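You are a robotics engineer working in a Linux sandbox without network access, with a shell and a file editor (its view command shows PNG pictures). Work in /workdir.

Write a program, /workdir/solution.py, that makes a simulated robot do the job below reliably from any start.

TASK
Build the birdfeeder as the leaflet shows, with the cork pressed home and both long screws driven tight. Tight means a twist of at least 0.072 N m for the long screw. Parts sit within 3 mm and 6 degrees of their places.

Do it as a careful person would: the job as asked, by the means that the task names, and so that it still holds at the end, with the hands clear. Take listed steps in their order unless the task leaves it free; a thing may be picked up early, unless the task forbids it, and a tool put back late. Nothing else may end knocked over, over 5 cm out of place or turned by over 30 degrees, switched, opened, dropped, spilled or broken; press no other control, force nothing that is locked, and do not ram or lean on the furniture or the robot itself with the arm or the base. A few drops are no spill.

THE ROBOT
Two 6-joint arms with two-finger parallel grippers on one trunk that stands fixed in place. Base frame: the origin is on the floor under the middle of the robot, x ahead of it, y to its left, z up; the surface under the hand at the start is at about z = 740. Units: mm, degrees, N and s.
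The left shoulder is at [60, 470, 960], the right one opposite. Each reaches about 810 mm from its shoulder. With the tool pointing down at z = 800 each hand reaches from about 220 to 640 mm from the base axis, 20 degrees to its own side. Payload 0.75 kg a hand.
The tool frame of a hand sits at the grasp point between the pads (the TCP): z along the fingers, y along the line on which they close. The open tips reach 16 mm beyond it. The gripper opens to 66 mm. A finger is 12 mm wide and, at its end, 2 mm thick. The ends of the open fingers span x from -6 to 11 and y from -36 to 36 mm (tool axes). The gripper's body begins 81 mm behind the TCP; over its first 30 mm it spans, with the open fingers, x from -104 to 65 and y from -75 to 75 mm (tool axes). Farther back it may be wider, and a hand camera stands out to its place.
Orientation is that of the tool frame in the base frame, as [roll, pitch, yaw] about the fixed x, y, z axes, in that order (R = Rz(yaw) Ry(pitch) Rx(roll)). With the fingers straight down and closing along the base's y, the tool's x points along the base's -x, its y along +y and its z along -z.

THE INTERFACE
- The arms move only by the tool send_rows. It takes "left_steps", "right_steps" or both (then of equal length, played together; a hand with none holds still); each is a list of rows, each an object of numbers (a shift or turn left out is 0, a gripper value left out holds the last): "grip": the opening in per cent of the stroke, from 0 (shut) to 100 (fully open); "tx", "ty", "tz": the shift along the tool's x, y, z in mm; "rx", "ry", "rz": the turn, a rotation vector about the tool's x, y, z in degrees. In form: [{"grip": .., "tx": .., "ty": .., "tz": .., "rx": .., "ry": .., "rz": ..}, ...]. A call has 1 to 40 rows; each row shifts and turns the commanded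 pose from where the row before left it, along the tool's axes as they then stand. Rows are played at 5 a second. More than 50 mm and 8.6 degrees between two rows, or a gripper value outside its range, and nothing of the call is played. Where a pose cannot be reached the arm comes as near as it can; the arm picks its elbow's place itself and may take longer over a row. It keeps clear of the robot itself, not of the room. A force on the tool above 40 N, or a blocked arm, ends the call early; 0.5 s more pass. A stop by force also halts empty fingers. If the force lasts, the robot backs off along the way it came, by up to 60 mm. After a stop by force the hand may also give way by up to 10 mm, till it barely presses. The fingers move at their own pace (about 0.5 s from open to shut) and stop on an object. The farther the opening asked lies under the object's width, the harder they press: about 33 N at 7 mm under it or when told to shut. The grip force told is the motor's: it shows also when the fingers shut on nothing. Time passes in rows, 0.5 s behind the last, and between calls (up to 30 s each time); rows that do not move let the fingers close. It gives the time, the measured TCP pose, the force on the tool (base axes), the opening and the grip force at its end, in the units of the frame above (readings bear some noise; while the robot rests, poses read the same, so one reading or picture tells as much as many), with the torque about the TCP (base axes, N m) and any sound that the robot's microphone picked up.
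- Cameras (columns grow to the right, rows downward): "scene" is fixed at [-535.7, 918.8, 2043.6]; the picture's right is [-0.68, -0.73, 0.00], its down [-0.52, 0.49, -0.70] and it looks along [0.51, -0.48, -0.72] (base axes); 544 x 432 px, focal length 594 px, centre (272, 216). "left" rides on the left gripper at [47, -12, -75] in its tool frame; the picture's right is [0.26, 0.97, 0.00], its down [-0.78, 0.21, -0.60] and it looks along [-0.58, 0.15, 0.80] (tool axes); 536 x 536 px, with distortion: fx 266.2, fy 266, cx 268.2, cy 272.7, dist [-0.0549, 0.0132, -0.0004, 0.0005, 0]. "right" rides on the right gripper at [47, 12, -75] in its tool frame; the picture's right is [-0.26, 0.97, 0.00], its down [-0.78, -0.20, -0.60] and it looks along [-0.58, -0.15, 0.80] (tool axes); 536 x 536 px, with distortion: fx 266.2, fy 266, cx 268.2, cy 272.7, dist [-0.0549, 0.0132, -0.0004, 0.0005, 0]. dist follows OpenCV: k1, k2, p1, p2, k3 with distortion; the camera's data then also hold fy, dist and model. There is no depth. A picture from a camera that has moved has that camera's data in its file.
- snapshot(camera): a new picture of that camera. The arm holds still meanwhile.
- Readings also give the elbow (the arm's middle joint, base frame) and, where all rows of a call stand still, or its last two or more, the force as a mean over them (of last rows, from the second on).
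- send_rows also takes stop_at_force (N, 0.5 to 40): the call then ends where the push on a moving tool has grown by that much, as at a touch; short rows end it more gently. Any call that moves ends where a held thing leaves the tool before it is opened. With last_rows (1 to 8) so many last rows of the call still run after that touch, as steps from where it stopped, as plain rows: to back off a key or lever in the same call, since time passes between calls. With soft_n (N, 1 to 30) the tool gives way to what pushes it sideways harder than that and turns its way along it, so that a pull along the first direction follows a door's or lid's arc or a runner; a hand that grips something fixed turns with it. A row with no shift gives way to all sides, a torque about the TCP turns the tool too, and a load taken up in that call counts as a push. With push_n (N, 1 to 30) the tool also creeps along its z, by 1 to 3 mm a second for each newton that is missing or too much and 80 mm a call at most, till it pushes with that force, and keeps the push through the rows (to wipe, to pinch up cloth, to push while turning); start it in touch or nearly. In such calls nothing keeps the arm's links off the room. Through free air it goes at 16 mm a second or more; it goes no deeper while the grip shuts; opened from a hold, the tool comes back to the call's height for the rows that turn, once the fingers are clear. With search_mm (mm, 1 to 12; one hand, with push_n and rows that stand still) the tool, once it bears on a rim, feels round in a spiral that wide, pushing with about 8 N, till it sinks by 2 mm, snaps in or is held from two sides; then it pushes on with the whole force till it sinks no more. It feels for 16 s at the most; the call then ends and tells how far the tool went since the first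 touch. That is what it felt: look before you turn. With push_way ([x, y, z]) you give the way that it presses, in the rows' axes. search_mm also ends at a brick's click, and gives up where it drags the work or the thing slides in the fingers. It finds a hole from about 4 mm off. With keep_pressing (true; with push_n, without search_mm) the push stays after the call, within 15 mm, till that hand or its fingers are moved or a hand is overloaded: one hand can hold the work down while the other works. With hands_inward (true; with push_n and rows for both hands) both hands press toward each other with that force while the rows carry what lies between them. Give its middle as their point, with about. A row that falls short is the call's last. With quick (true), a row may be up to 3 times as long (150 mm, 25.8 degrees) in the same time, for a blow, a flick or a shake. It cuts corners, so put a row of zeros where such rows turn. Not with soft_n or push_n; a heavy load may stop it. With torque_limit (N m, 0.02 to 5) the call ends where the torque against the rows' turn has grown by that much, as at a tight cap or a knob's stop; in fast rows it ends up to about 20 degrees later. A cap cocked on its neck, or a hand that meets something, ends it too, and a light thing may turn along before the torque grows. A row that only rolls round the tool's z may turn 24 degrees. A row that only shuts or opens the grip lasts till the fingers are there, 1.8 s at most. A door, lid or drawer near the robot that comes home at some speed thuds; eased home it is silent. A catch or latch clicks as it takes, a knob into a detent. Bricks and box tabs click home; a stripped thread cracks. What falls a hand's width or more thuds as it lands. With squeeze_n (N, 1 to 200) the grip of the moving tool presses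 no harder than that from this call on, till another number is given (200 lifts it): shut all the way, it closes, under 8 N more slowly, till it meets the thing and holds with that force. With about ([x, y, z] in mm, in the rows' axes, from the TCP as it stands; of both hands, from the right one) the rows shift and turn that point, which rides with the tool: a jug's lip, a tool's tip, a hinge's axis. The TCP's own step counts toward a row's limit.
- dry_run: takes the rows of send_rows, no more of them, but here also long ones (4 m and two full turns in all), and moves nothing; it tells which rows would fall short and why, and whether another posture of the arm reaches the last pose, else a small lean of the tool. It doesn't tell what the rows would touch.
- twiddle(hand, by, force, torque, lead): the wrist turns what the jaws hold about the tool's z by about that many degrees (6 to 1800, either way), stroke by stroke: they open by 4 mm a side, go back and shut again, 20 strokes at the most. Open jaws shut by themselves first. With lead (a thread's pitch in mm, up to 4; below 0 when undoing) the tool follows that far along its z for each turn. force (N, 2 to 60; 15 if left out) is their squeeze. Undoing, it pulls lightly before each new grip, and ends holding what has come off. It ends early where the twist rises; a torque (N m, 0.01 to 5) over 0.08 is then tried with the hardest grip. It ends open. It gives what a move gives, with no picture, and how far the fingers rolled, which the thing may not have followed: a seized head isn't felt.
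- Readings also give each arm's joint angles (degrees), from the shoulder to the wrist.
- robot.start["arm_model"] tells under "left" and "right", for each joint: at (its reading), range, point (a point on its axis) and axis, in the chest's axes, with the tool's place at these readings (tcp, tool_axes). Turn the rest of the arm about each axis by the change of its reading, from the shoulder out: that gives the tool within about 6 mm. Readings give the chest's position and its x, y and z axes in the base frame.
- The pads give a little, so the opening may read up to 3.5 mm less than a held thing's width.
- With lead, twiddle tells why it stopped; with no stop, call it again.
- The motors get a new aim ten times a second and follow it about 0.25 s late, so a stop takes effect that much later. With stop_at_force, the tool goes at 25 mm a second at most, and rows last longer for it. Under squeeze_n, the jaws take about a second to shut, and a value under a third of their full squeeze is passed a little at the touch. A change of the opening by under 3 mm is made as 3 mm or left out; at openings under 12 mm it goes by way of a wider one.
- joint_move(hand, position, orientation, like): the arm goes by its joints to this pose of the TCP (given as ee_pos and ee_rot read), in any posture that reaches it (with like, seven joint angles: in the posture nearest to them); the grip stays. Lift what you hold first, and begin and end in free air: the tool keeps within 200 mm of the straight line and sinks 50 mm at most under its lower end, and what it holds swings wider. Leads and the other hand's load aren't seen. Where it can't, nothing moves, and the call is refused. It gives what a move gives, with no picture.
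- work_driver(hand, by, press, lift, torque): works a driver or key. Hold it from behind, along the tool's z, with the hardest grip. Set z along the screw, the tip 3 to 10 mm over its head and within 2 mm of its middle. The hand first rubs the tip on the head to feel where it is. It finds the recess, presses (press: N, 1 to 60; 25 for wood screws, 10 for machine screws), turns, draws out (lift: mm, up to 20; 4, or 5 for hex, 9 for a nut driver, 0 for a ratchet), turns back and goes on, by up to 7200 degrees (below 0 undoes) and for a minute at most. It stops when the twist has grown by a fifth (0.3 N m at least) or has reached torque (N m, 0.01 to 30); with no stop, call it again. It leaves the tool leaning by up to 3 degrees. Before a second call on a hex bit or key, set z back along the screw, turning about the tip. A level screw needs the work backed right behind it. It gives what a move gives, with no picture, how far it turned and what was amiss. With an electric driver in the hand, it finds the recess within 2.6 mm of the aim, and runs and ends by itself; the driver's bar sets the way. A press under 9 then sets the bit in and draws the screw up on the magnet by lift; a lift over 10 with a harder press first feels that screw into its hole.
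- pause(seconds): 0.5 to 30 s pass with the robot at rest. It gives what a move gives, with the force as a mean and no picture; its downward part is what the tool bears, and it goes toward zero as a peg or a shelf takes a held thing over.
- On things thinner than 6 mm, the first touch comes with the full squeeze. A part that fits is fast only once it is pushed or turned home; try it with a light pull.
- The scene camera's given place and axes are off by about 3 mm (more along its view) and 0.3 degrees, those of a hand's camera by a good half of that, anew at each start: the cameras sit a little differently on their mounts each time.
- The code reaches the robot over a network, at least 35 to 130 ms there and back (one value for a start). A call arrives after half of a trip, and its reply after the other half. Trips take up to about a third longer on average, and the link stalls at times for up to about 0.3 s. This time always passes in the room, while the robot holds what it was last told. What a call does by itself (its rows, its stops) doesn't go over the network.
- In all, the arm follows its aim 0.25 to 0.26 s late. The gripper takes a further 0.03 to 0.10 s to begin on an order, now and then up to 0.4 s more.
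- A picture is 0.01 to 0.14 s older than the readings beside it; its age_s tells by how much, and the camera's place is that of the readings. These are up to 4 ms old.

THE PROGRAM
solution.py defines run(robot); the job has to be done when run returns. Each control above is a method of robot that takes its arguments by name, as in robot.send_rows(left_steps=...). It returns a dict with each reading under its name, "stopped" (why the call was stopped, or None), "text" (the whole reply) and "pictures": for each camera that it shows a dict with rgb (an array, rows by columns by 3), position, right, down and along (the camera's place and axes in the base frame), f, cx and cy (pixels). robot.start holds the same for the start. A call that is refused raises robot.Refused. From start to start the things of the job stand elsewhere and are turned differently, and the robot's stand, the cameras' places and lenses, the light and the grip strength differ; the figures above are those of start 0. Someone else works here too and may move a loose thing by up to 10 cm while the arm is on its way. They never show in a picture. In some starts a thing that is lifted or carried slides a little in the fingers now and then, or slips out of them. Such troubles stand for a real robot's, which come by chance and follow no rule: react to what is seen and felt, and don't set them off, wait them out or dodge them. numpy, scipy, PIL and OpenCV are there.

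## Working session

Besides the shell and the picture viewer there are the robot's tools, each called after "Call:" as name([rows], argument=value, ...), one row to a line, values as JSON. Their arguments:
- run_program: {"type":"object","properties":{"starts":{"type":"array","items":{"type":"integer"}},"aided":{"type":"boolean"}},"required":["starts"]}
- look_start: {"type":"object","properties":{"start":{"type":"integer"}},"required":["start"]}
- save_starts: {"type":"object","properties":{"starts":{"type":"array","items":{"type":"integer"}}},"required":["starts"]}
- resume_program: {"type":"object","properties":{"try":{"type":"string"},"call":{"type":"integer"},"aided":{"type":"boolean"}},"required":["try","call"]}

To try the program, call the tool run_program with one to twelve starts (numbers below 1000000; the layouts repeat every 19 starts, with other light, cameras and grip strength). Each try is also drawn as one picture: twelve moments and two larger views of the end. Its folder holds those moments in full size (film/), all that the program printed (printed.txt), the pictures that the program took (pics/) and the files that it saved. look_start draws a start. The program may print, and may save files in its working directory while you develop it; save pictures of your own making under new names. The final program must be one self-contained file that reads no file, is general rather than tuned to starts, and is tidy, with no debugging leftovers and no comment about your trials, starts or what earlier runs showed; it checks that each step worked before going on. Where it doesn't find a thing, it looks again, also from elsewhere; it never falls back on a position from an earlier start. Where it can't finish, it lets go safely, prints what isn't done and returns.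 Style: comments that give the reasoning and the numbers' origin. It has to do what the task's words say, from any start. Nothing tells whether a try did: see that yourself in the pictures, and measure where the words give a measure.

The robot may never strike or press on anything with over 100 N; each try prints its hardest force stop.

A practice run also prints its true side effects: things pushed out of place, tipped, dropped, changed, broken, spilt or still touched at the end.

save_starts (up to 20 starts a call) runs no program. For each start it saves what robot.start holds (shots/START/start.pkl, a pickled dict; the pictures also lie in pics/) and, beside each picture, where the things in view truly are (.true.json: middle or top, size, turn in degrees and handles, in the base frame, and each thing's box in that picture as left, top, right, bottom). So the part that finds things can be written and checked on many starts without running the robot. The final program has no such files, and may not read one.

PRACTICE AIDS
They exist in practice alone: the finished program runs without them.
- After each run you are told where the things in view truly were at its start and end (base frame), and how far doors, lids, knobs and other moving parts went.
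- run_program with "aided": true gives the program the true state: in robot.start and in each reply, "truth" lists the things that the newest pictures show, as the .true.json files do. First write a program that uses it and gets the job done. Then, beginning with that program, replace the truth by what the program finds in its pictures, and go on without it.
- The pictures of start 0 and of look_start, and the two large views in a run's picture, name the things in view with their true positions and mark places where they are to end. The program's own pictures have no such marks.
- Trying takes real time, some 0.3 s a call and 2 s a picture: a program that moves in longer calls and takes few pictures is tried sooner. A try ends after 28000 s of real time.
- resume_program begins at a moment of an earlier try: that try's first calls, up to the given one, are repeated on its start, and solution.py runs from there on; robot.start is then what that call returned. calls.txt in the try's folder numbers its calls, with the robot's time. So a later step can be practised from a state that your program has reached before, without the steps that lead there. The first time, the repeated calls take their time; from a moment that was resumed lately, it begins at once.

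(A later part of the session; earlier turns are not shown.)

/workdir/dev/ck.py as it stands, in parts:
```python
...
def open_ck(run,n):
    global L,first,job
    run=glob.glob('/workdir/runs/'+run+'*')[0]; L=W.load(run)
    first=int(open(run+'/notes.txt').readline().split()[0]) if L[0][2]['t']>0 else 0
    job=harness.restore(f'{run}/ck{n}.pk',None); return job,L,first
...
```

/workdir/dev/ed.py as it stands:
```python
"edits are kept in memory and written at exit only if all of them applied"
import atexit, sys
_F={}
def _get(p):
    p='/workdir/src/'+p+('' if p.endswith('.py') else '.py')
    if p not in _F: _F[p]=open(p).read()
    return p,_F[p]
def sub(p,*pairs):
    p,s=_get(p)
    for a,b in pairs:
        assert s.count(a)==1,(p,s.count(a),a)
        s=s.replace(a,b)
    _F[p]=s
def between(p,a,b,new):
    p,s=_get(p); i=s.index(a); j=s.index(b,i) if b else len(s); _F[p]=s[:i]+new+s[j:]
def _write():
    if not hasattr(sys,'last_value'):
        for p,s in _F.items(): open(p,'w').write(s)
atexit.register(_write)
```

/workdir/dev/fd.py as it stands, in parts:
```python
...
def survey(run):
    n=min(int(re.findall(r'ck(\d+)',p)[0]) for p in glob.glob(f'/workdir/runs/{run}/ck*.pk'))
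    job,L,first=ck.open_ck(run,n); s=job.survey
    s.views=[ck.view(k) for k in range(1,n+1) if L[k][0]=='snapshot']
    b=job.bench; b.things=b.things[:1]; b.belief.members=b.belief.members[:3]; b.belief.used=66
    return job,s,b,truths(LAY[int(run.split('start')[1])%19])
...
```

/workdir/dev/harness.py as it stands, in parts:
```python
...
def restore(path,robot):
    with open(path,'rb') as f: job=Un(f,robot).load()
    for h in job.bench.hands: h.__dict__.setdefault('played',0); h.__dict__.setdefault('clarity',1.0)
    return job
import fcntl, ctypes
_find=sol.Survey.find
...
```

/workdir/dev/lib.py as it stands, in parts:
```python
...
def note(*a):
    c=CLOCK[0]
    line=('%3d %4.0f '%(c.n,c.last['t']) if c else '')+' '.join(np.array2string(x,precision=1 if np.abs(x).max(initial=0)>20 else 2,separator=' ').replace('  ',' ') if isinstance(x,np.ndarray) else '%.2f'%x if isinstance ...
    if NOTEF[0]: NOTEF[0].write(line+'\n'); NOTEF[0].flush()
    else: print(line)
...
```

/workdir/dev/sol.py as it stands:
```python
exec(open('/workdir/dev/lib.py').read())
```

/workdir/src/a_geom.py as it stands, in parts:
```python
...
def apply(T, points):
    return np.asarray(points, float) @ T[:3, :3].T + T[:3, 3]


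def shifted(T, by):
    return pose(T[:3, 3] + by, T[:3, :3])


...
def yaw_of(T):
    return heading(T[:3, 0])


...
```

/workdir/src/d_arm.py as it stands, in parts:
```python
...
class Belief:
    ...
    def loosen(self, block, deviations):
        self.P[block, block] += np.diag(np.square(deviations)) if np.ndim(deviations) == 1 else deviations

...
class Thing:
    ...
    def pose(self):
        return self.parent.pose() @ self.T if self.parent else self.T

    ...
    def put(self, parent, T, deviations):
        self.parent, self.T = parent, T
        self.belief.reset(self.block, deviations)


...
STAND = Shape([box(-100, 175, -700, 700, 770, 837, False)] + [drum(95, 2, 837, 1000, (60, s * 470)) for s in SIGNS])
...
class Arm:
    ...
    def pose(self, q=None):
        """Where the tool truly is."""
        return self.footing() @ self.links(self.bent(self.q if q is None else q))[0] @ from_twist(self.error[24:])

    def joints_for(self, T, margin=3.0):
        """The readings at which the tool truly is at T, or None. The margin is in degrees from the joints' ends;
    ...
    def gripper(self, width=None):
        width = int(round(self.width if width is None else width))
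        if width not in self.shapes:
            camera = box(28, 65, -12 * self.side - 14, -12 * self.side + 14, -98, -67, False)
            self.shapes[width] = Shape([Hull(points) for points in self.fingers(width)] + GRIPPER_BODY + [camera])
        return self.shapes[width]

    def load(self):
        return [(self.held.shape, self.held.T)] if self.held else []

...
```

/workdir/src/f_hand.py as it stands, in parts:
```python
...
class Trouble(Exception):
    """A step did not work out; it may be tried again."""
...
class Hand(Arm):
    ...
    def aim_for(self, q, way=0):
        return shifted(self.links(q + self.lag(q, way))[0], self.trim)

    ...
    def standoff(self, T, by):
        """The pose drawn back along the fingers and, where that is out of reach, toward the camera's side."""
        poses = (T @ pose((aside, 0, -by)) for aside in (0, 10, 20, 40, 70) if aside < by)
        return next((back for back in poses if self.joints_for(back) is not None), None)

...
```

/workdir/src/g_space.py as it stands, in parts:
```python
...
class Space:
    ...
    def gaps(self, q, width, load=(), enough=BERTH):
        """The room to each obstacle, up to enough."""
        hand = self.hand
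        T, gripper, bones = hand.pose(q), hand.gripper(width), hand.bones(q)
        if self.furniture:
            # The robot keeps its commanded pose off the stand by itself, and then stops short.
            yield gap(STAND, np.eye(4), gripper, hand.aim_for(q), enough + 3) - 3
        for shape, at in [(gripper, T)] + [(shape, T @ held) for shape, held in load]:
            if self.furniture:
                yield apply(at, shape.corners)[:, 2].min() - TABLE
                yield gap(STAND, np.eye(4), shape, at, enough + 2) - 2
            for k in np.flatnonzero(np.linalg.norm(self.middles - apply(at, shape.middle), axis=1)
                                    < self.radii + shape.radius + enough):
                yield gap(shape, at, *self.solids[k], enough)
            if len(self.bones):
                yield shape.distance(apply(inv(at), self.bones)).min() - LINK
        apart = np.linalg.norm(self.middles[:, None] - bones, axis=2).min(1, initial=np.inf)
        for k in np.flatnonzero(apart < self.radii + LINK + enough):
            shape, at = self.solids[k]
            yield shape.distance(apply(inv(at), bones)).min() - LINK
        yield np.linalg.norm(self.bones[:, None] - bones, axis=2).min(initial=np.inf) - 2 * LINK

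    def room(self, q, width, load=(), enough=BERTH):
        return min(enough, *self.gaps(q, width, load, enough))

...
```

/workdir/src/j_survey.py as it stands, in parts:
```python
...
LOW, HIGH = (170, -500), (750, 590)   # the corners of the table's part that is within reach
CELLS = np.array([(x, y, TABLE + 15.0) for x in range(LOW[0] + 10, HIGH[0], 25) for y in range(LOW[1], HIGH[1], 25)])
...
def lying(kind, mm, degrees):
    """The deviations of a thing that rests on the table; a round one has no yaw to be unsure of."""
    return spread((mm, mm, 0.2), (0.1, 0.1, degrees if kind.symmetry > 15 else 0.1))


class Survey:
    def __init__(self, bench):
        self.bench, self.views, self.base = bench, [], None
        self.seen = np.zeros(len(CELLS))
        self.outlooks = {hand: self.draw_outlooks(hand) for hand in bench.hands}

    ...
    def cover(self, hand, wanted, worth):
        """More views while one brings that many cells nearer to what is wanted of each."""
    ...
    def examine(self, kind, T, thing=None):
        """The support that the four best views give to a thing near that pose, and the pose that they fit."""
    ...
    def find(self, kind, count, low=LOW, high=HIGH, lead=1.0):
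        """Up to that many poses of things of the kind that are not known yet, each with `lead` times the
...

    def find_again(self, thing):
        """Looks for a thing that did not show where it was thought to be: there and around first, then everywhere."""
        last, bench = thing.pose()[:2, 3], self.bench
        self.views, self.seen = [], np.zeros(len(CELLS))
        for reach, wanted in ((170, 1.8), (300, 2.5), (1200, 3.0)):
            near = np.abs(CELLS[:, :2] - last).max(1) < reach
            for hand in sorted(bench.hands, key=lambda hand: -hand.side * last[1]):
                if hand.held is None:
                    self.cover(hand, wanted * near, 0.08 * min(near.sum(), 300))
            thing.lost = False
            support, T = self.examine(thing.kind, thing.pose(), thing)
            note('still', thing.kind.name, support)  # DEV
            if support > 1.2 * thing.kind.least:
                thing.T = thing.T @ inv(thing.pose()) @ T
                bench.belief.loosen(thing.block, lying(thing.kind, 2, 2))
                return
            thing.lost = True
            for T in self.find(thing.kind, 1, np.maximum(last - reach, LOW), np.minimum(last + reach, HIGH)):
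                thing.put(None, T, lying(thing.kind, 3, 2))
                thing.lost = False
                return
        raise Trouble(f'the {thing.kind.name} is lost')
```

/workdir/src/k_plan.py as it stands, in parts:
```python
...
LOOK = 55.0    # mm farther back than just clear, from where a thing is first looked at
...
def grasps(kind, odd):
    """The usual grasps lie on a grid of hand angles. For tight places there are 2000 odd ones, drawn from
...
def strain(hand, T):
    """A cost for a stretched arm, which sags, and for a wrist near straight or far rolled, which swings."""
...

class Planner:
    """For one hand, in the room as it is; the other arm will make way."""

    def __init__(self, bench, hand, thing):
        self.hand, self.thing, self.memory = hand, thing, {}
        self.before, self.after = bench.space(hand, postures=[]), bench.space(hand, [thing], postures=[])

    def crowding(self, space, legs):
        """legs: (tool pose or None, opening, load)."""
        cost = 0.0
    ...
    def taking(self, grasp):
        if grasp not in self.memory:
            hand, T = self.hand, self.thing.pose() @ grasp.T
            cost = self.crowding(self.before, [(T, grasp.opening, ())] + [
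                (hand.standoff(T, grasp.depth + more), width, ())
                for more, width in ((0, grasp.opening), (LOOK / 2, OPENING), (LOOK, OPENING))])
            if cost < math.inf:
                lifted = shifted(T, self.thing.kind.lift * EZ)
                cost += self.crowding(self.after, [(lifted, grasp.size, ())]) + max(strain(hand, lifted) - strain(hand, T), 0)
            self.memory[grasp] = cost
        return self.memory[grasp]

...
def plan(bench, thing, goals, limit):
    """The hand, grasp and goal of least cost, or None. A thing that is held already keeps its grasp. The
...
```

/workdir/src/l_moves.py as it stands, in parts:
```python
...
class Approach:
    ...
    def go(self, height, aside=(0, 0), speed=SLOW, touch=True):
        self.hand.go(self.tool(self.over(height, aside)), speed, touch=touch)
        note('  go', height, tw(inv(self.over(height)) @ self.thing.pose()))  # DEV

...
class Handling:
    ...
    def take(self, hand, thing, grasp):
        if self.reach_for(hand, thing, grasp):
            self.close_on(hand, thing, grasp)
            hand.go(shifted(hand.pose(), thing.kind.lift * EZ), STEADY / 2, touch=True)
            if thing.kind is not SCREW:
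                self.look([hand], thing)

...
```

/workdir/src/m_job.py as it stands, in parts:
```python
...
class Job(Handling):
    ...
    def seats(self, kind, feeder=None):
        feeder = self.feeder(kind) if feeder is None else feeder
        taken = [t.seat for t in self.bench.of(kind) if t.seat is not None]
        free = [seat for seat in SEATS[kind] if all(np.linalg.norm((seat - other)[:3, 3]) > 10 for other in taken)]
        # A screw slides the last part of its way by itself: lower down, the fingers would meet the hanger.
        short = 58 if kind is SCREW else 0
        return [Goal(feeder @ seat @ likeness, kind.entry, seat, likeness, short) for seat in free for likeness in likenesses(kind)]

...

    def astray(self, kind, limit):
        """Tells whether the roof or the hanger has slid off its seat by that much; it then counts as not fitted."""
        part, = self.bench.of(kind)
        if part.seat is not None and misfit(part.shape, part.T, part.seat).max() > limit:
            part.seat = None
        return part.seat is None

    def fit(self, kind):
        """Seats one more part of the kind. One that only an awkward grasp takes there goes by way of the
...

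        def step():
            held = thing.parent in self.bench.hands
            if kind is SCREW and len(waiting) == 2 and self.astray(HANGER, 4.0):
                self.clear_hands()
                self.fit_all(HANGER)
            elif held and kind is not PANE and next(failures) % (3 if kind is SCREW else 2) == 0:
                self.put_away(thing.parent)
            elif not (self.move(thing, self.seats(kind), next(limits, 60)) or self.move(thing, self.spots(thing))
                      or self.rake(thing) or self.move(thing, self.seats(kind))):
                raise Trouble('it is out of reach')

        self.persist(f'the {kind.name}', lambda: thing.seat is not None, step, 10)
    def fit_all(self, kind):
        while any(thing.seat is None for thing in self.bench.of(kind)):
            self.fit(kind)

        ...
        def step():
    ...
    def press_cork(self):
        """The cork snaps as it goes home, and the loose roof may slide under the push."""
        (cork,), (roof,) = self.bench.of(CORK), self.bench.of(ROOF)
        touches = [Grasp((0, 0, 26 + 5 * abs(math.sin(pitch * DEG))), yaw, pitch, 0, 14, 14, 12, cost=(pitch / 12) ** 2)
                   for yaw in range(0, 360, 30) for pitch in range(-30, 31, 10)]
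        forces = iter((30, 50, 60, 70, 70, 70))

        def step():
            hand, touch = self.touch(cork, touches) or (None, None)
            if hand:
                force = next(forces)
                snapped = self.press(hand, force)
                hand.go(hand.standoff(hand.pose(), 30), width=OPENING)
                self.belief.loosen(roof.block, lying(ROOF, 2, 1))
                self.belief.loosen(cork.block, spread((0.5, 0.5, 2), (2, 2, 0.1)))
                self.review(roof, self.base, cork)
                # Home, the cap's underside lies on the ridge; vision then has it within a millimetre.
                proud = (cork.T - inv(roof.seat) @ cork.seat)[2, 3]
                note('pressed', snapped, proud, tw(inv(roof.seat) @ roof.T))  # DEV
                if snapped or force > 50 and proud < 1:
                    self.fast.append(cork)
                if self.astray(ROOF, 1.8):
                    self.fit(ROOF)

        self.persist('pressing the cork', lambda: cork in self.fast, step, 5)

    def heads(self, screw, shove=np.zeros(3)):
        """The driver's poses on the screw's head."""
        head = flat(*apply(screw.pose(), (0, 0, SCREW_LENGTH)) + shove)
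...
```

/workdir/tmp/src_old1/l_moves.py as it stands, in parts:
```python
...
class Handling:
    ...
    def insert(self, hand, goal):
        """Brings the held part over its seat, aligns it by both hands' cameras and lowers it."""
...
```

```bash
cd /workdir; cat > tmp/e.py <<'EOF'
exec(open('dev/ed.py').read())
sub('m_job.py',("""                if self.astray(ROOF, 1.8):
                    self.fit(ROOF)
""","""                self.unseat(ROOF, 1.8)
"""),
("""        def step():
            hand, touch = self.touch(cork, touches)""","""        def step():
            self.fit_all(ROOF)
            hand, touch = self.touch(cork, touches)"""),
("""step, 5)

    def heads""","""step, 5)
        self.fit_all(ROOF)

    def heads"""),
("self.astray(HANGER, 4.0)","self.unseat(HANGER, 4.0)"),
("""    def astray(self, kind, limit):
        \"\"\"Tells whether the roof or the hanger has slid off its seat by that much; it then counts as not fitted.\"\"\"""",
"""    def unseat(self, kind, limit):
        \"\"\"The roof or the hanger counts as not fitted if it has slid off its seat by that much; tells whether it has.\"\"\""""))
EOF
python tmp/e.py; sed -n 125,257p src/d_arm.py; cat > tmp/t.py <<'EOF'
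import sys; sys.path.insert(0,'/workdir/dev')
from ck import *
job,L,first=open_ck('029_start66',113)
for t in job.bench.things: print(t.kind.name,t.pose()[:3,3],round(yaw_of(t.pose())),t.seat is not None,t.lost)
EOF
python tmp/t.py; sed -n 1,200p runs/029_start66/notes.txt | grep -n "perch\|TROUBLE" | head -30
```

```text
GRIPPER_BODY = [box(-38, 28, -76, 76, -108, -75, False), box(-40, 30, -25, 25, -170, -108, False),
                box(-120, -40, -26, 26, -146, -89, False)]

# The stand's table-like top as the robot keeps clear of it, and each arm's turret on it.
STAND = Shape([box(-100, 175, -700, 700, 770, 837, False)] + [drum(95, 2, 837, 1000, (60, s * 470)) for s in SIGNS])


def rotation_y(a):
    c, s = math.cos(a), math.sin(a)
    return np.array([[c, 0, s], [0, 1, 0], [-s, 0, c]])


def rotation_z(a):
    c, s = math.cos(a), math.sin(a)
    return np.array([[c, -s, 0], [s, c, 0], [0, 0, 1]])


class Arm:
    """q holds the six joint angles as they are read. The true arm differs by `error`: an offset and a
    scale error at each joint, a twist of the arm on its stand, one of the camera on the hand, and a
    small twist of the hand that changes with the posture and stands for everything else."""
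    WANDER = spread(0.3, 0.04)
    DEVIATIONS = np.r_[0.7, 0.7, 0.7, 2.5, 2.5, 2.5, [0.12] * 6, spread(4, 0.2), spread(1.5, 0.2), WANDER]

    def __init__(self, belief, name, start):
        self.belief, self.name, self.side = belief, name, 1 if name == 'left' else -1
        self.shoulder = np.array([60.0, 470.0 * self.side, 960.0])
        self.error = np.zeros(30)
        belief.enter(self, self.DEVIATIONS)
        self.held, self.shapes = None, {}
        self.q = self.solve(self.reading(start))
        self.width = start[name + '_grip_width']
        self.mount = inv(self.reading(start)) @ given_pose(start['pictures'][name])
        self.lens = Lens(start['pictures'][name])
        self.clarity = 1.0   # how clearly its camera shows edges, against a sharp one

    def reading(self, reply):
        axes = Rotation.from_euler('xyz', reply[self.name + '_ee_rot'], degrees=True).as_matrix()
        return pose(reply[self.name + '_ee_pos'], axes)

    def links(self, q):
        """The ideal arm: its tool pose, and a point and the axis of each joint."""
        a = np.asarray(q) * DEG
        turret = rotation_z(-self.side * a[0])
        fore = turret @ rotation_y(a[1] + a[2])
        rolled = fore @ rotation_z(-self.side * a[3])
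        hand = rolled @ rotation_y(a[4]) @ rotation_z(-self.side * a[5])
        elbow = self.shoulder + turret @ rotation_y(a[1]) @ UPPER_ARM
        wrist = elbow + FOREARM * fore[:, 2]
        points = np.array([self.shoulder, self.shoulder, elbow, wrist, wrist, wrist])
        axes = np.array([-self.side * EZ, turret[:, 1], turret[:, 1], -self.side * fore[:, 2], rolled[:, 1],
                         -self.side * hand[:, 2]])
        return pose(wrist + WRIST * hand[:, 2], hand), points, axes

    def solve(self, T, reach=None):
        """The ideal arm's joint angles, elbow up; None where the wrist is beyond the reach, if one is given."""
        x, y, z = T[:3, 3] - WRIST * T[:3, 2] - self.shoulder
        span, upper = math.sqrt(x * x + y * y + z * z), math.hypot(60, 300)
        if reach and not 120 < span < reach:
            return None
        azimuth, slope = math.atan2(y, x), math.atan2(math.hypot(x, y), z)
        lower = slope - math.acos(min(1, (upper ** 2 + span ** 2 - FOREARM ** 2) / (2 * upper * span))) - math.atan2(60, 300)
        fore = slope + math.acos(min(1, (FOREARM ** 2 + span ** 2 - upper ** 2) / (2 * FOREARM * span)))
        R = (rotation_z(azimuth) @ rotation_y(fore)).T @ T[:3, :3]
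        return np.array([-self.side * azimuth, lower, fore - lower, -self.side * math.atan2(R[1, 2], R[0, 2]),
                         math.acos(np.clip(R[2, 2], -1, 1)), -self.side * math.atan2(R[2, 1], -R[2, 0])]) / DEG

    def footing(self):
        return pose(self.shoulder) @ from_twist(self.error[12:18]) @ pose(-self.shoulder)

    def bent(self, q):
        return q + self.error[:6] + self.error[6:12] * q / 100

    def pose(self, q=None):
        """Where the tool truly is."""
        return self.footing() @ self.links(self.bent(self.q if q is None else q))[0] @ from_twist(self.error[24:])

    def joints_for(self, T, margin=3.0):
        """The readings at which the tool truly is at T, or None. The margin is in degrees from the joints' ends;
        each also keeps the wrist 3 mm from the stretch, where the elbow swings far for every millimetre."""
        q = self.solve(inv(self.footing()) @ T @ inv(from_twist(self.error[24:])), REACH - 3 * min(margin, 4))
        if q is None:
            return None
        q = (q - self.error[:6]) / (1 + self.error[6:12] / 100)
        return q if (q > LOWEST + margin).all() and (q < HIGHEST - margin).all() and abs(q[3]) < 120 else None

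    def locate(self, q=None):
        q = self.q if q is None else q
        _, points, axes = self.links(self.bent(q))
        T, footing = self.pose(q), self.footing()
        joints = adjoint(footing) @ np.c_[np.cross(points, axes), axes].T * DEG
        J = np.zeros((6, Belief.SIZE))
        J[:, self.block] = np.c_[joints, joints * q / 100, adjoint(footing @ pose(self.shoulder)), np.zeros((6, 6)), adjoint(T)]
        return T, J

    def camera_on_hand(self):
        return self.mount @ from_twist(self.error[18:24])

    def nudge(self, step):
        self.error += step

    def estimate(self, error=None):
        self.error = self.error if error is None else error.copy()
        return self.error.copy()

    def moved_to(self, q):
        """What was learnt of the posture's own error fades over some 40 degrees of joint travel."""
        keep = math.exp(-np.linalg.norm(q - self.q) / 40)
        block = slice(self.block.stop - 6, self.block.stop)
        self.error[24:] *= keep
        self.belief.P[block, :] *= keep
        self.belief.P[:, block] *= keep
        self.belief.loosen(block, self.WANDER * math.sqrt(1 - keep ** 2))
        self.q = q

    def fingers(self, width):
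        return [np.array(points) * (1, s, 1) + (0, s * width / 2, 0) for s in SIGNS for points in FINGER]

    def gripper(self, width=None):
        width = int(round(self.width if width is None else width))
        if width not in self.shapes:
            camera = box(28, 65, -12 * self.side - 14, -12 * self.side + 14, -98, -67, False)
            self.shapes[width] = Shape([Hull(points) for points in self.fingers(width)] + GRIPPER_BODY + [camera])
        return self.shapes[width]

    def load(self):
        return [(self.held.shape, self.held.T)] if self.held else []

    def bones(self, q):
        """Points along the upper arm, forearm and wrist; the links are some 40 mm thick around them."""
        T, points, _ = self.links(self.bent(q))
        return np.vstack([np.linspace(points[1], points[2], 6)[2:], np.linspace(points[2], points[3], 11)[1:],
                          apply(T, (0, 0, -165))])
base [340.46  -4.54 739.9 ] 90 False False
leaflet [660.88 259.46 740.  ] -100 False False
roof [ 244.53 -312.88  740.  ] 91 False False
driver [ 475.43 -383.95  746.  ] 90 False False
driver block [ 475.54 -425.45  740.  ] 90 False False
hand driver [ 475.65 -466.95  740.  ] 90 False False
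screw block [ 474.83 -236.71  740.  ] 90 False False
screw [ 475.01 -261.71  746.  ] 90 False False
screw [ 474.65 -211.71  746.  ] 90 False False
perch rack [261.49 240.09 740.  ] 90 False False
gable [250.59 395.05 740.  ] -65 False False
gable [406.27 361.37 740.  ] -69 False False
wedge [340.57  -6.17 757.36] 90 True False
pane rack [432.17 214.9  740.  ] 90 False False
pane [462.17 214.94 747.8 ] 90 False False
pane [402.17 214.86 747.8 ] 90 False False
perch [179.31 228.   746.  ] 88 False False
perch [434.19  -4.54 755.88] -90 True False
cork [ 411.36 -235.75  740.  ] 0 False False
hanger [ 401.19 -365.68  740.  ] 106 False False
13: 35   93 find perch rack 0.39 0.55 [261.5 240.1 740. ] 90.09
18: 35   93 find perch 0.59 0.50 [179.3 228. 746. ] 88.02
19: 35   93 find perch 0.59 0.43 [313.4 230.7 746. ] 88.33
74: 84  224 ===== the perch
75: 84  224 plan perch left cost 7.00 grasp [ 0. -24.  0.]  goal [435.3 -5.5 756. ] -90.45 0
76: 86  234   see l perch  407 [-1.24 -1.93 -0.07 -0.  0.01 0.1 ]
77: 86  234   slide perch 250 242 [6. 0.]
78: 88  238   see l perch  398 [-0.04 -0.07 0.03 0.  0.  0.01]
79: 88  238   slide perch 241 233 [6. 0.]
82: 90  242 grip perch 10.70 [-0.88 0.71 1.25 -0.24 -0.12 -0.14]
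83: 92  244   see l perch  215 [-0.14 0.24 0.02 0.66 0.05 0.43]
84: 92  244   slide perch 115 114 [10. 0.]
87: 99  278   see lr perch MOVED 331 > 393 [-1.71 0.02 -0.14 -0.03 -0.36 -0.52]
88: 99  278   slide perch 301 269 [6. 0.]
91:103  282   see lr perch MOVED 358 > 429 [ 0.65 0.02 0.23 -0.  0.28 0.08]
92:103  282   slide perch 302 277 [6. 0.]
97:107  289   see lr perch MOVED 252 > 313 [ 0.7  0.03 -0.28 -0.01 0.46 -0.18]
98:107  289   slide perch 251 260 [10. 0.]
102:113  296   see lr perch  478 [-0.15 -0.24 -0.06 -0.  -0.13 -0.1 ]
103:113  296   slide perch 404 395 [6. 0.]
104:113  296 seated? perch [0.15 0.42 0.31] [-0.2 -0.26 -0.08 -0.01 -0.11 -0.1 ]
105:113  296 ===== the perch
106:113  296 TROUBLE the perch it is out of reach
107:113  296 ===== the perch
108:113  296 TROUBLE the perch it is out of reach
109:113  296 ===== the perch
110:113  296 TROUBLE the perch it is out of reach
111:113  296 ===== the perch
112:113  296 TROUBLE the perch it is out of reach
113:113  296 ===== the perch
```

```bash
cd /workdir; cat > tmp/t.py <<'EOF'
import sys; sys.path.insert(0,'/workdir/dev')
from ck import *
job,L,first=open_ck('029_start66',113)
t=[t for t in job.bench.of(PERCH) if t.seat is None][0]; h=job.bench.left
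res=[]
for g in grasps(PERCH,False)+grasps(PERCH,True):
    T=t.pose()@g.T; q=h.joints_for(T)
    if q is None: continue
    G=h.gripper(g.opening)
    a=gap(STAND,np.eye(4),G,h.aim_for(q),25); b=gap(STAND,np.eye(4),G,T,25)
    res.append((min(a,b),a,b,tw(inv(DOWN_T)@g.T)[3:],g.opening,g.cost,strain(h,T),(h.aim_for(q)-T)[:3,3],apply(T,G.corners)[:,2].min()-740))
for r in sorted(res,key=lambda r:-r[0])[:8]: print(r)
EOF
python tmp/t.py
```

```text
(np.float64(0.3394269300208741), np.float64(1.536030869170645), np.float64(0.3394269300208741), array([ -34.72,  -46.84, -163.34]), 17, 4.73469387755102, 0.0, array([ 1.86,  1.  , -3.  ]), np.float64(0.6188469898683024))
(np.float64(0.04881178473807246), np.float64(0.5495668080426412), np.float64(0.04881178473807246), array([-31.53, -23.37,  -6.7 ]), 17, 4.73469387755102, 0.0, array([ 9.34, -6.96, -0.68]), np.float64(0.6188469898683024))
(np.float64(0.0018039697946079514), np.float64(0.7307839564870164), np.float64(0.0018039697946079514), array([-31.44,  19.13,   5.44]), 17, np.float64(4.429781846217085), 0.0, array([ 3.31,  0.07, -2.61]), np.float64(0.7797795130550185))
(np.float64(-0.013106402540577378), np.float64(2.2995908267868597), np.float64(-0.013106402540577378), array([-31.56,  16.77,   4.78]), 17, np.float64(4.329404369807919), 0.0, array([ 3.98, -0.45, -2.39]), np.float64(0.751923510755887))
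(np.float64(-0.03480411297330299), np.float64(3.0200594487532726), np.float64(-0.03480411297330299), array([-31.63, -18.83,  -5.39]), 17, np.float64(4.460629662109513), 0.0, array([ 9.13, -6.61, -0.67]), np.float64(0.6044335483209125))
(np.float64(-0.1264068885308216), np.float64(6.196180370812613), np.float64(-0.1264068885308216), array([-31.73, -15.12,  -4.33]), 17, np.float64(4.288891415684902), 0.0, array([ 8.91, -6.23, -0.7 ]), np.float64(0.5976824934109572))
(np.float64(-0.16577845018816362), np.float64(0.5656269755310177), np.float64(-0.16577845018816362), array([ -33.6 ,  -45.43, -164.45]), 17, np.float64(4.406079066222172), 0.0, array([ 2.16,  0.7 , -2.77]), np.float64(0.655073438261752))
(np.float64(-0.21884495394891523), np.float64(3.858426894026021), np.float64(-0.21884495394891523), array([ -17.76,  -48.46, -168.99]), 17, 4.183673469387755, 0.0, array([ 5.04, -1.62, -1.79]), np.float64(0.5971275120447217))
```

```bash
cd /workdir; cat > tmp/t.py <<'EOF'
import sys; sys.path.insert(0,'/workdir/dev')
import json, numpy as np, cv2
from sol import *
im=cv2.imread('start0/pics/000_scene.png'); c=json.load(open('start0/pics/000_scene.json'))
print(c.keys())
S=3; im=cv2.resize(im,None,fx=S,fy=S,interpolation=cv2.INTER_CUBIC)
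def pr(p):
    d=np.array(p,float)-c['position']; return (int(S*(c['cx']+c['f']*(d@c['right'])/(d@c['along']))),int(S*(c['cy']+c['f']*(d@c['down'])/(d@c['along']))))
for z,col in ((837,(0,0,255)),(770,(255,0,0)),(740,(0,255,0))):
    cv2.line(im,pr((175,-700,z)),pr((175,700,z)),col,1)
    cv2.line(im,pr((175,700,z)),pr((-100,700,z)),col,1)
cv2.imwrite('tmp/a.png',im[250:1296,200:1500])
EOF
python tmp/t.py
```

```text
dict_keys(['position', 'right', 'down', 'along', 'f', 'cx', 'cy', 'age_s'])
```

View /workdir/tmp/a.png

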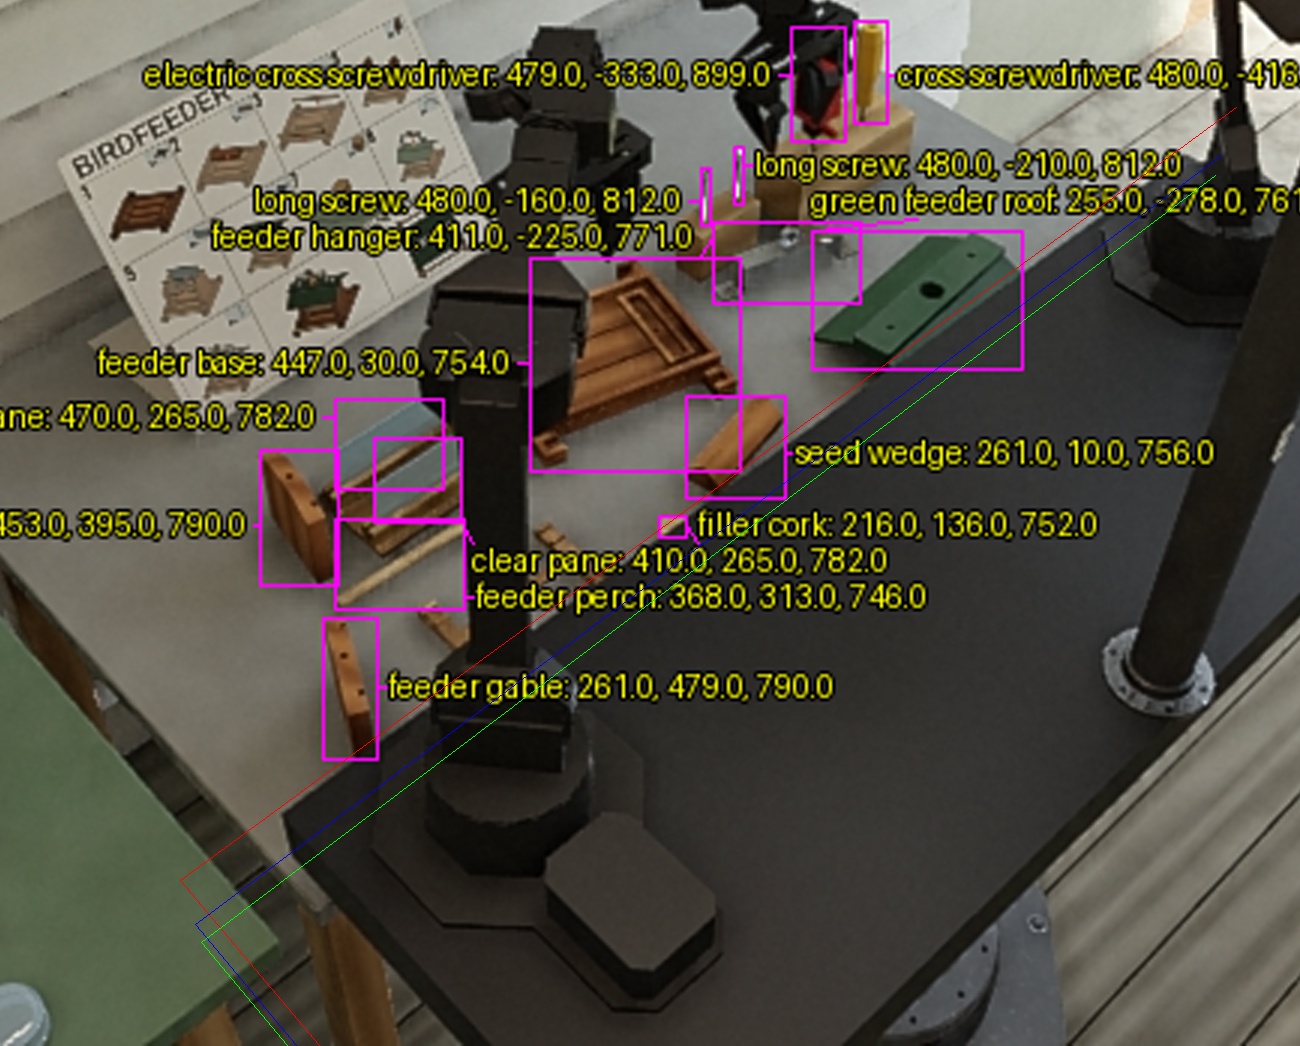

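```bash
cd /workdir; cat > tmp/e.py <<'EOF'
exec(open('dev/ed.py').read())
sub('g_space.py',("yield gap(STAND, np.eye(4), shape, at, enough + 2) - 2","yield gap(STAND, np.eye(4), shape, at, enough) + 2"))
sub('d_arm.py',("# The stand's table-like top as the robot keeps clear of it, and each arm's turret on it.","# The stand's table-like top as the robot keeps clear of it, some 5 mm larger than it is, and each arm's turret on it."))
sub('m_job.py',("""                raise Trouble('it is out of reach')
""","""                thing.lost = thing.parent is None
                raise Trouble('it is out of reach')
"""))
sub('j_survey.py',("""        self.bench, self.views, self.base = bench, [], None
""","""        self.bench, self.views, self.base = bench, [], None
        self.misses = []   # the places at which a thing has been missed
"""))
between('j_survey.py','    def find_again(self, thing):',None,'''    def find_again(self, thing):
        """Looks for a thing that did not show where it was thought to be: there and around first, then everywhere.
        Missed three times at one place on the table, it is taken for a false find."""
        last, bench = thing.pose()[:2, 3], self.bench
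        self.misses.append(last)
        false = thing.parent is None and thing is not self.base and sum(np.linalg.norm(last - at) < 15 for at in self.misses) == 3
        self.views, self.seen = [], np.zeros(len(CELLS))
        for reach, wanted in ((170, 1.8), (300, 2.5), (1200, 3.0)):
            near = np.abs(CELLS[:, :2] - last).max(1) < reach
            for hand in sorted(bench.hands, key=lambda hand: -hand.side * last[1]):
                if hand.held is None:
                    self.cover(hand, wanted * near, 0.08 * min(near.sum(), 300))
            thing.lost = False
            support, T = self.examine(thing.kind, thing.pose(), thing)
            note('still', thing.kind.name, support)  # DEV
            if support > 1.2 * thing.kind.least and not false:
                thing.T = thing.T @ inv(thing.pose()) @ T
                bench.belief.loosen(thing.block, lying(thing.kind, 2, 2))
                return
            thing.lost = True
            for T in self.find(thing.kind, 1 + false, np.maximum(last - reach, LOW), np.minimum(last + reach, HIGH)):
                if not false or np.linalg.norm(T[:2, 3] - last) > 25:
                    thing.put(None, T, lying(thing.kind, 3, 2))
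                    thing.lost = False
                    return
        raise Trouble(f'the {thing.kind.name} is lost')
''')
sub('../dev/harness.py',("    return job\n","    job.survey.__dict__.setdefault('misses',[])\n    return job\n"))
EOF
python tmp/e.py; cat > tmp/t.py <<'EOF'
import sys; sys.path.insert(0,'/workdir/dev')
from ck import *
job,L,first=open_ck('029_start66',113)
t=[t for t in job.bench.of(PERCH) if t.seat is None][0]; h=job.bench.left
T0=t.T.copy()
for dx in (0,-2,-4):
    t.T=shifted(T0,dx*EX); print(dx,plan(job.bench,t,job.seats(PERCH),60) is not None)
EOF
python tmp/t.py; bash dev/pt.sh 0,9,17 18,4,12
```

```text
0 False
-2 False
-4 False
0  {'The birdfeeder is built.'} calls 469 pics 165 sim 993 cpu 16 wedr4 corl2 perl7 perl8 gabl0 gabl1 panl0 panl0 roor2 corl2 hanr4 scrr1 scrr1 drir1 drir0 ["5.23 [338. 30.] ['wedge', 'cork']"]
9  {'The birdfeeder is built.'} calls 475 pics 168 sim 997 cpu 25 wedl9 wedl2 perl7 perl13 gabl0 gabl3 panl0 panl1 roor1 corr3 hanr3 scrr1 scrr1 drir1 drir0 ["3.32 [338.  0.] ['wedge']"]
17  {'The birdfeeder is built.'} calls 459 pics 165 sim 947 cpu 13 wedl8 corr2 perl5 perl8 gabl0 gabl1 panl0 panl0 roor1 corr3 hanr3 scrr1 scrr1 drir1 drir0 ["5.32 [338. 40.] ['wedge', 'cork']"]
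18  {'The birdfeeder is built.'} calls 450 pics 160 sim 945 cpu 12 wedl7 perl6 perl8 gabl0 gabl1 panl0 panl0 roor2 corr3 hanr5 scrr1 scrr1 drir1 drir0 ["1.40 [338. 30.] ['wedge']"]
4  {'The birdfeeder is built.'} calls 467 pics 165 sim 973 cpu 16 wedr4 corl2 perl6 perl5 gabl0 gabl1 panl0 panl0 roor1 corl2 hanr2 scrr1 scrr1 drir2 drir0 ["6.02 [338. 30.] ['wedge', 'cork']"]
12  {'The birdfeeder is built.'} calls 477 pics 168 sim 1030 cpu 23 wedr8 corr2 perl8 perl5 gabl0 gabl3 panl0 panl1 roor1 corr3 hanr5 scrr1 scrr1 drir1 drir0 ["10.70 [338. -10.] ['wedge', 'cork']"]
```

```bash
cd /workdir; cat > tmp/t.py <<'EOF'
import sys; sys.path.insert(0,'/workdir/dev')
from ck import *
job,L,first=open_ck('029_start66',113)
t=[t for t in job.bench.of(PERCH) if t.seat is None][0]; h=job.bench.left
P=Planner(job.bench,h,t)
res=[]
for g in grasps(PERCH,False)+grasps(PERCH,True):
    T=t.pose()@g.T; q=h.joints_for(T)
    if q is None: continue
    r=P.before.room(q,g.opening)
    if r>0.5:
        legs=[(h.standoff(T, g.depth + more), width) for more, width in ((0, g.opening), (LOOK / 2, OPENING), (LOOK, OPENING))]+[(shifted(T,25*EZ),12)]
        res.append((r,tw(inv(DOWN_T)@g.T)[3:],np.array([P.after.room(h.joints_for(a),w) for a,w in legs]),P.taking(g)))
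print(len(res))
for r in sorted(res,key=lambda r:-min(r[0],r[2].min()))[:8]: print(r)
EOF
python tmp/t.py; sed -n 89,145p src/b_shape.py | grep -A12 "^def gap"
```

```text
35
(np.float64(0.5976824934110709), array([-31.73, -15.12,  -4.33]), array([ 8.02,  1.44, 15.76,  0.43]), np.float64(inf))
(np.float64(0.5971275120447217), array([ -17.76,  -48.46, -168.99]), array([ 8.13,  2.19, 16.92,  0.38]), np.float64(inf))
(np.float64(0.7010833574536264), array([-17.76,  48.46, 168.99]), array([ 7.82,  1.35, 15.75,  0.31]), np.float64(inf))
(np.float64(0.6028276354427362), array([ -15.62,  -48.54, -169.61]), array([ 7.96,  1.95, 16.64,  0.3 ]), np.float64(inf))
(np.float64(0.5971275120449491), array([-31.88, -11.69,  -3.35]), array([ 7.8 ,  1.34, 15.73,  0.29]), np.float64(inf))
(np.float64(0.723514820015339), array([-17.69,  47.37, 169.41]), array([ 7.46,  0.53, 14.62,  0.19]), np.float64(inf))
(np.float64(0.6139307286818028), array([-31.51,   9.  ,   2.54]), array([ 7.64,  1.4 , 15.92,  0.16]), np.float64(inf))
(np.float64(0.6830825384547552), array([-31.86,   7.13,   2.04]), array([ 7.65,  1.55, 16.18,  0.12]), np.float64(inf))
def gap(a, Ta, b, Tb, enough=25.0):
    """The room between two shapes, up to enough. Two convex bodies meet with an edge in the other."""
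    between = inv(Ta) @ Tb
    if np.linalg.norm(apply(between, b.middle) - a.middle) > a.radius + b.radius + enough:
        return enough
    for shape, other, T in ((a, b, between), (b, a, inv(between))):
        points = shape.near(apply(T, other.wire), max(enough, 0))
        if len(points):
            enough = min(enough, shape.distance(points).min())
    return enough
```

```bash
cd /workdir; cat > tmp/e.py <<'EOF'
exec(open('dev/ed.py').read())
sub('k_plan.py',("for more, width in ((0, grasp.opening), (LOOK / 2, OPENING), (LOOK, OPENING))])","for more, width in ((0, grasp.opening), (LOOK / 2, (grasp.opening + OPENING) / 2), (LOOK, OPENING))])"),
("lifted = shifted(T, self.thing.kind.lift * EZ)","lifted = shifted(T, lift_of(self.thing))"),
("""class Planner:
""","""def lift_of(thing):
    \"\"\"The first move with a thing: up, and outward too if it lies at the stand's edge.\"\"\"
    return thing.kind.lift * EZ + max(195 - thing.pose()[0, 3], 0) * EX


class Planner:
"""))
sub('l_moves.py',("hand.go(shifted(hand.pose(), thing.kind.lift * EZ), STEADY / 2, touch=True)","hand.go(shifted(hand.pose(), lift_of(thing)), STEADY / 2, touch=True)"))
EOF
python tmp/e.py; cat > tmp/t.py <<'EOF'
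import sys; sys.path.insert(0,'/workdir/dev')
from ck import *
job,L,first=open_ck('029_start66',113)
t=[t for t in job.bench.of(PERCH) if t.seat is None][0]; h=job.bench.left
T0=t.T.copy()
for dx in (0,-1,-2,-4):
    t.T=shifted(T0,dx*EX); print(dx,plan(job.bench,t,job.seats(PERCH),60) is not None)
EOF
python tmp/t.py; cat tmp/cfg.json; cat solution.py
```

```text
plan perch left cost 13.95 grasp [  0.  -49.6 -173. ]  goal [246.4 -4.3 755.9] 89.87 0
0 True
plan perch left cost 15.32 grasp [ -8.5 48.8 171.4] odd goal [246.4 -4.3 755.9] 89.87 0
-1 True
-2 False
-4 False
{"troubles":8}
import sys
sys.path.insert(0,'/workdir/dev')
from harness import run
```

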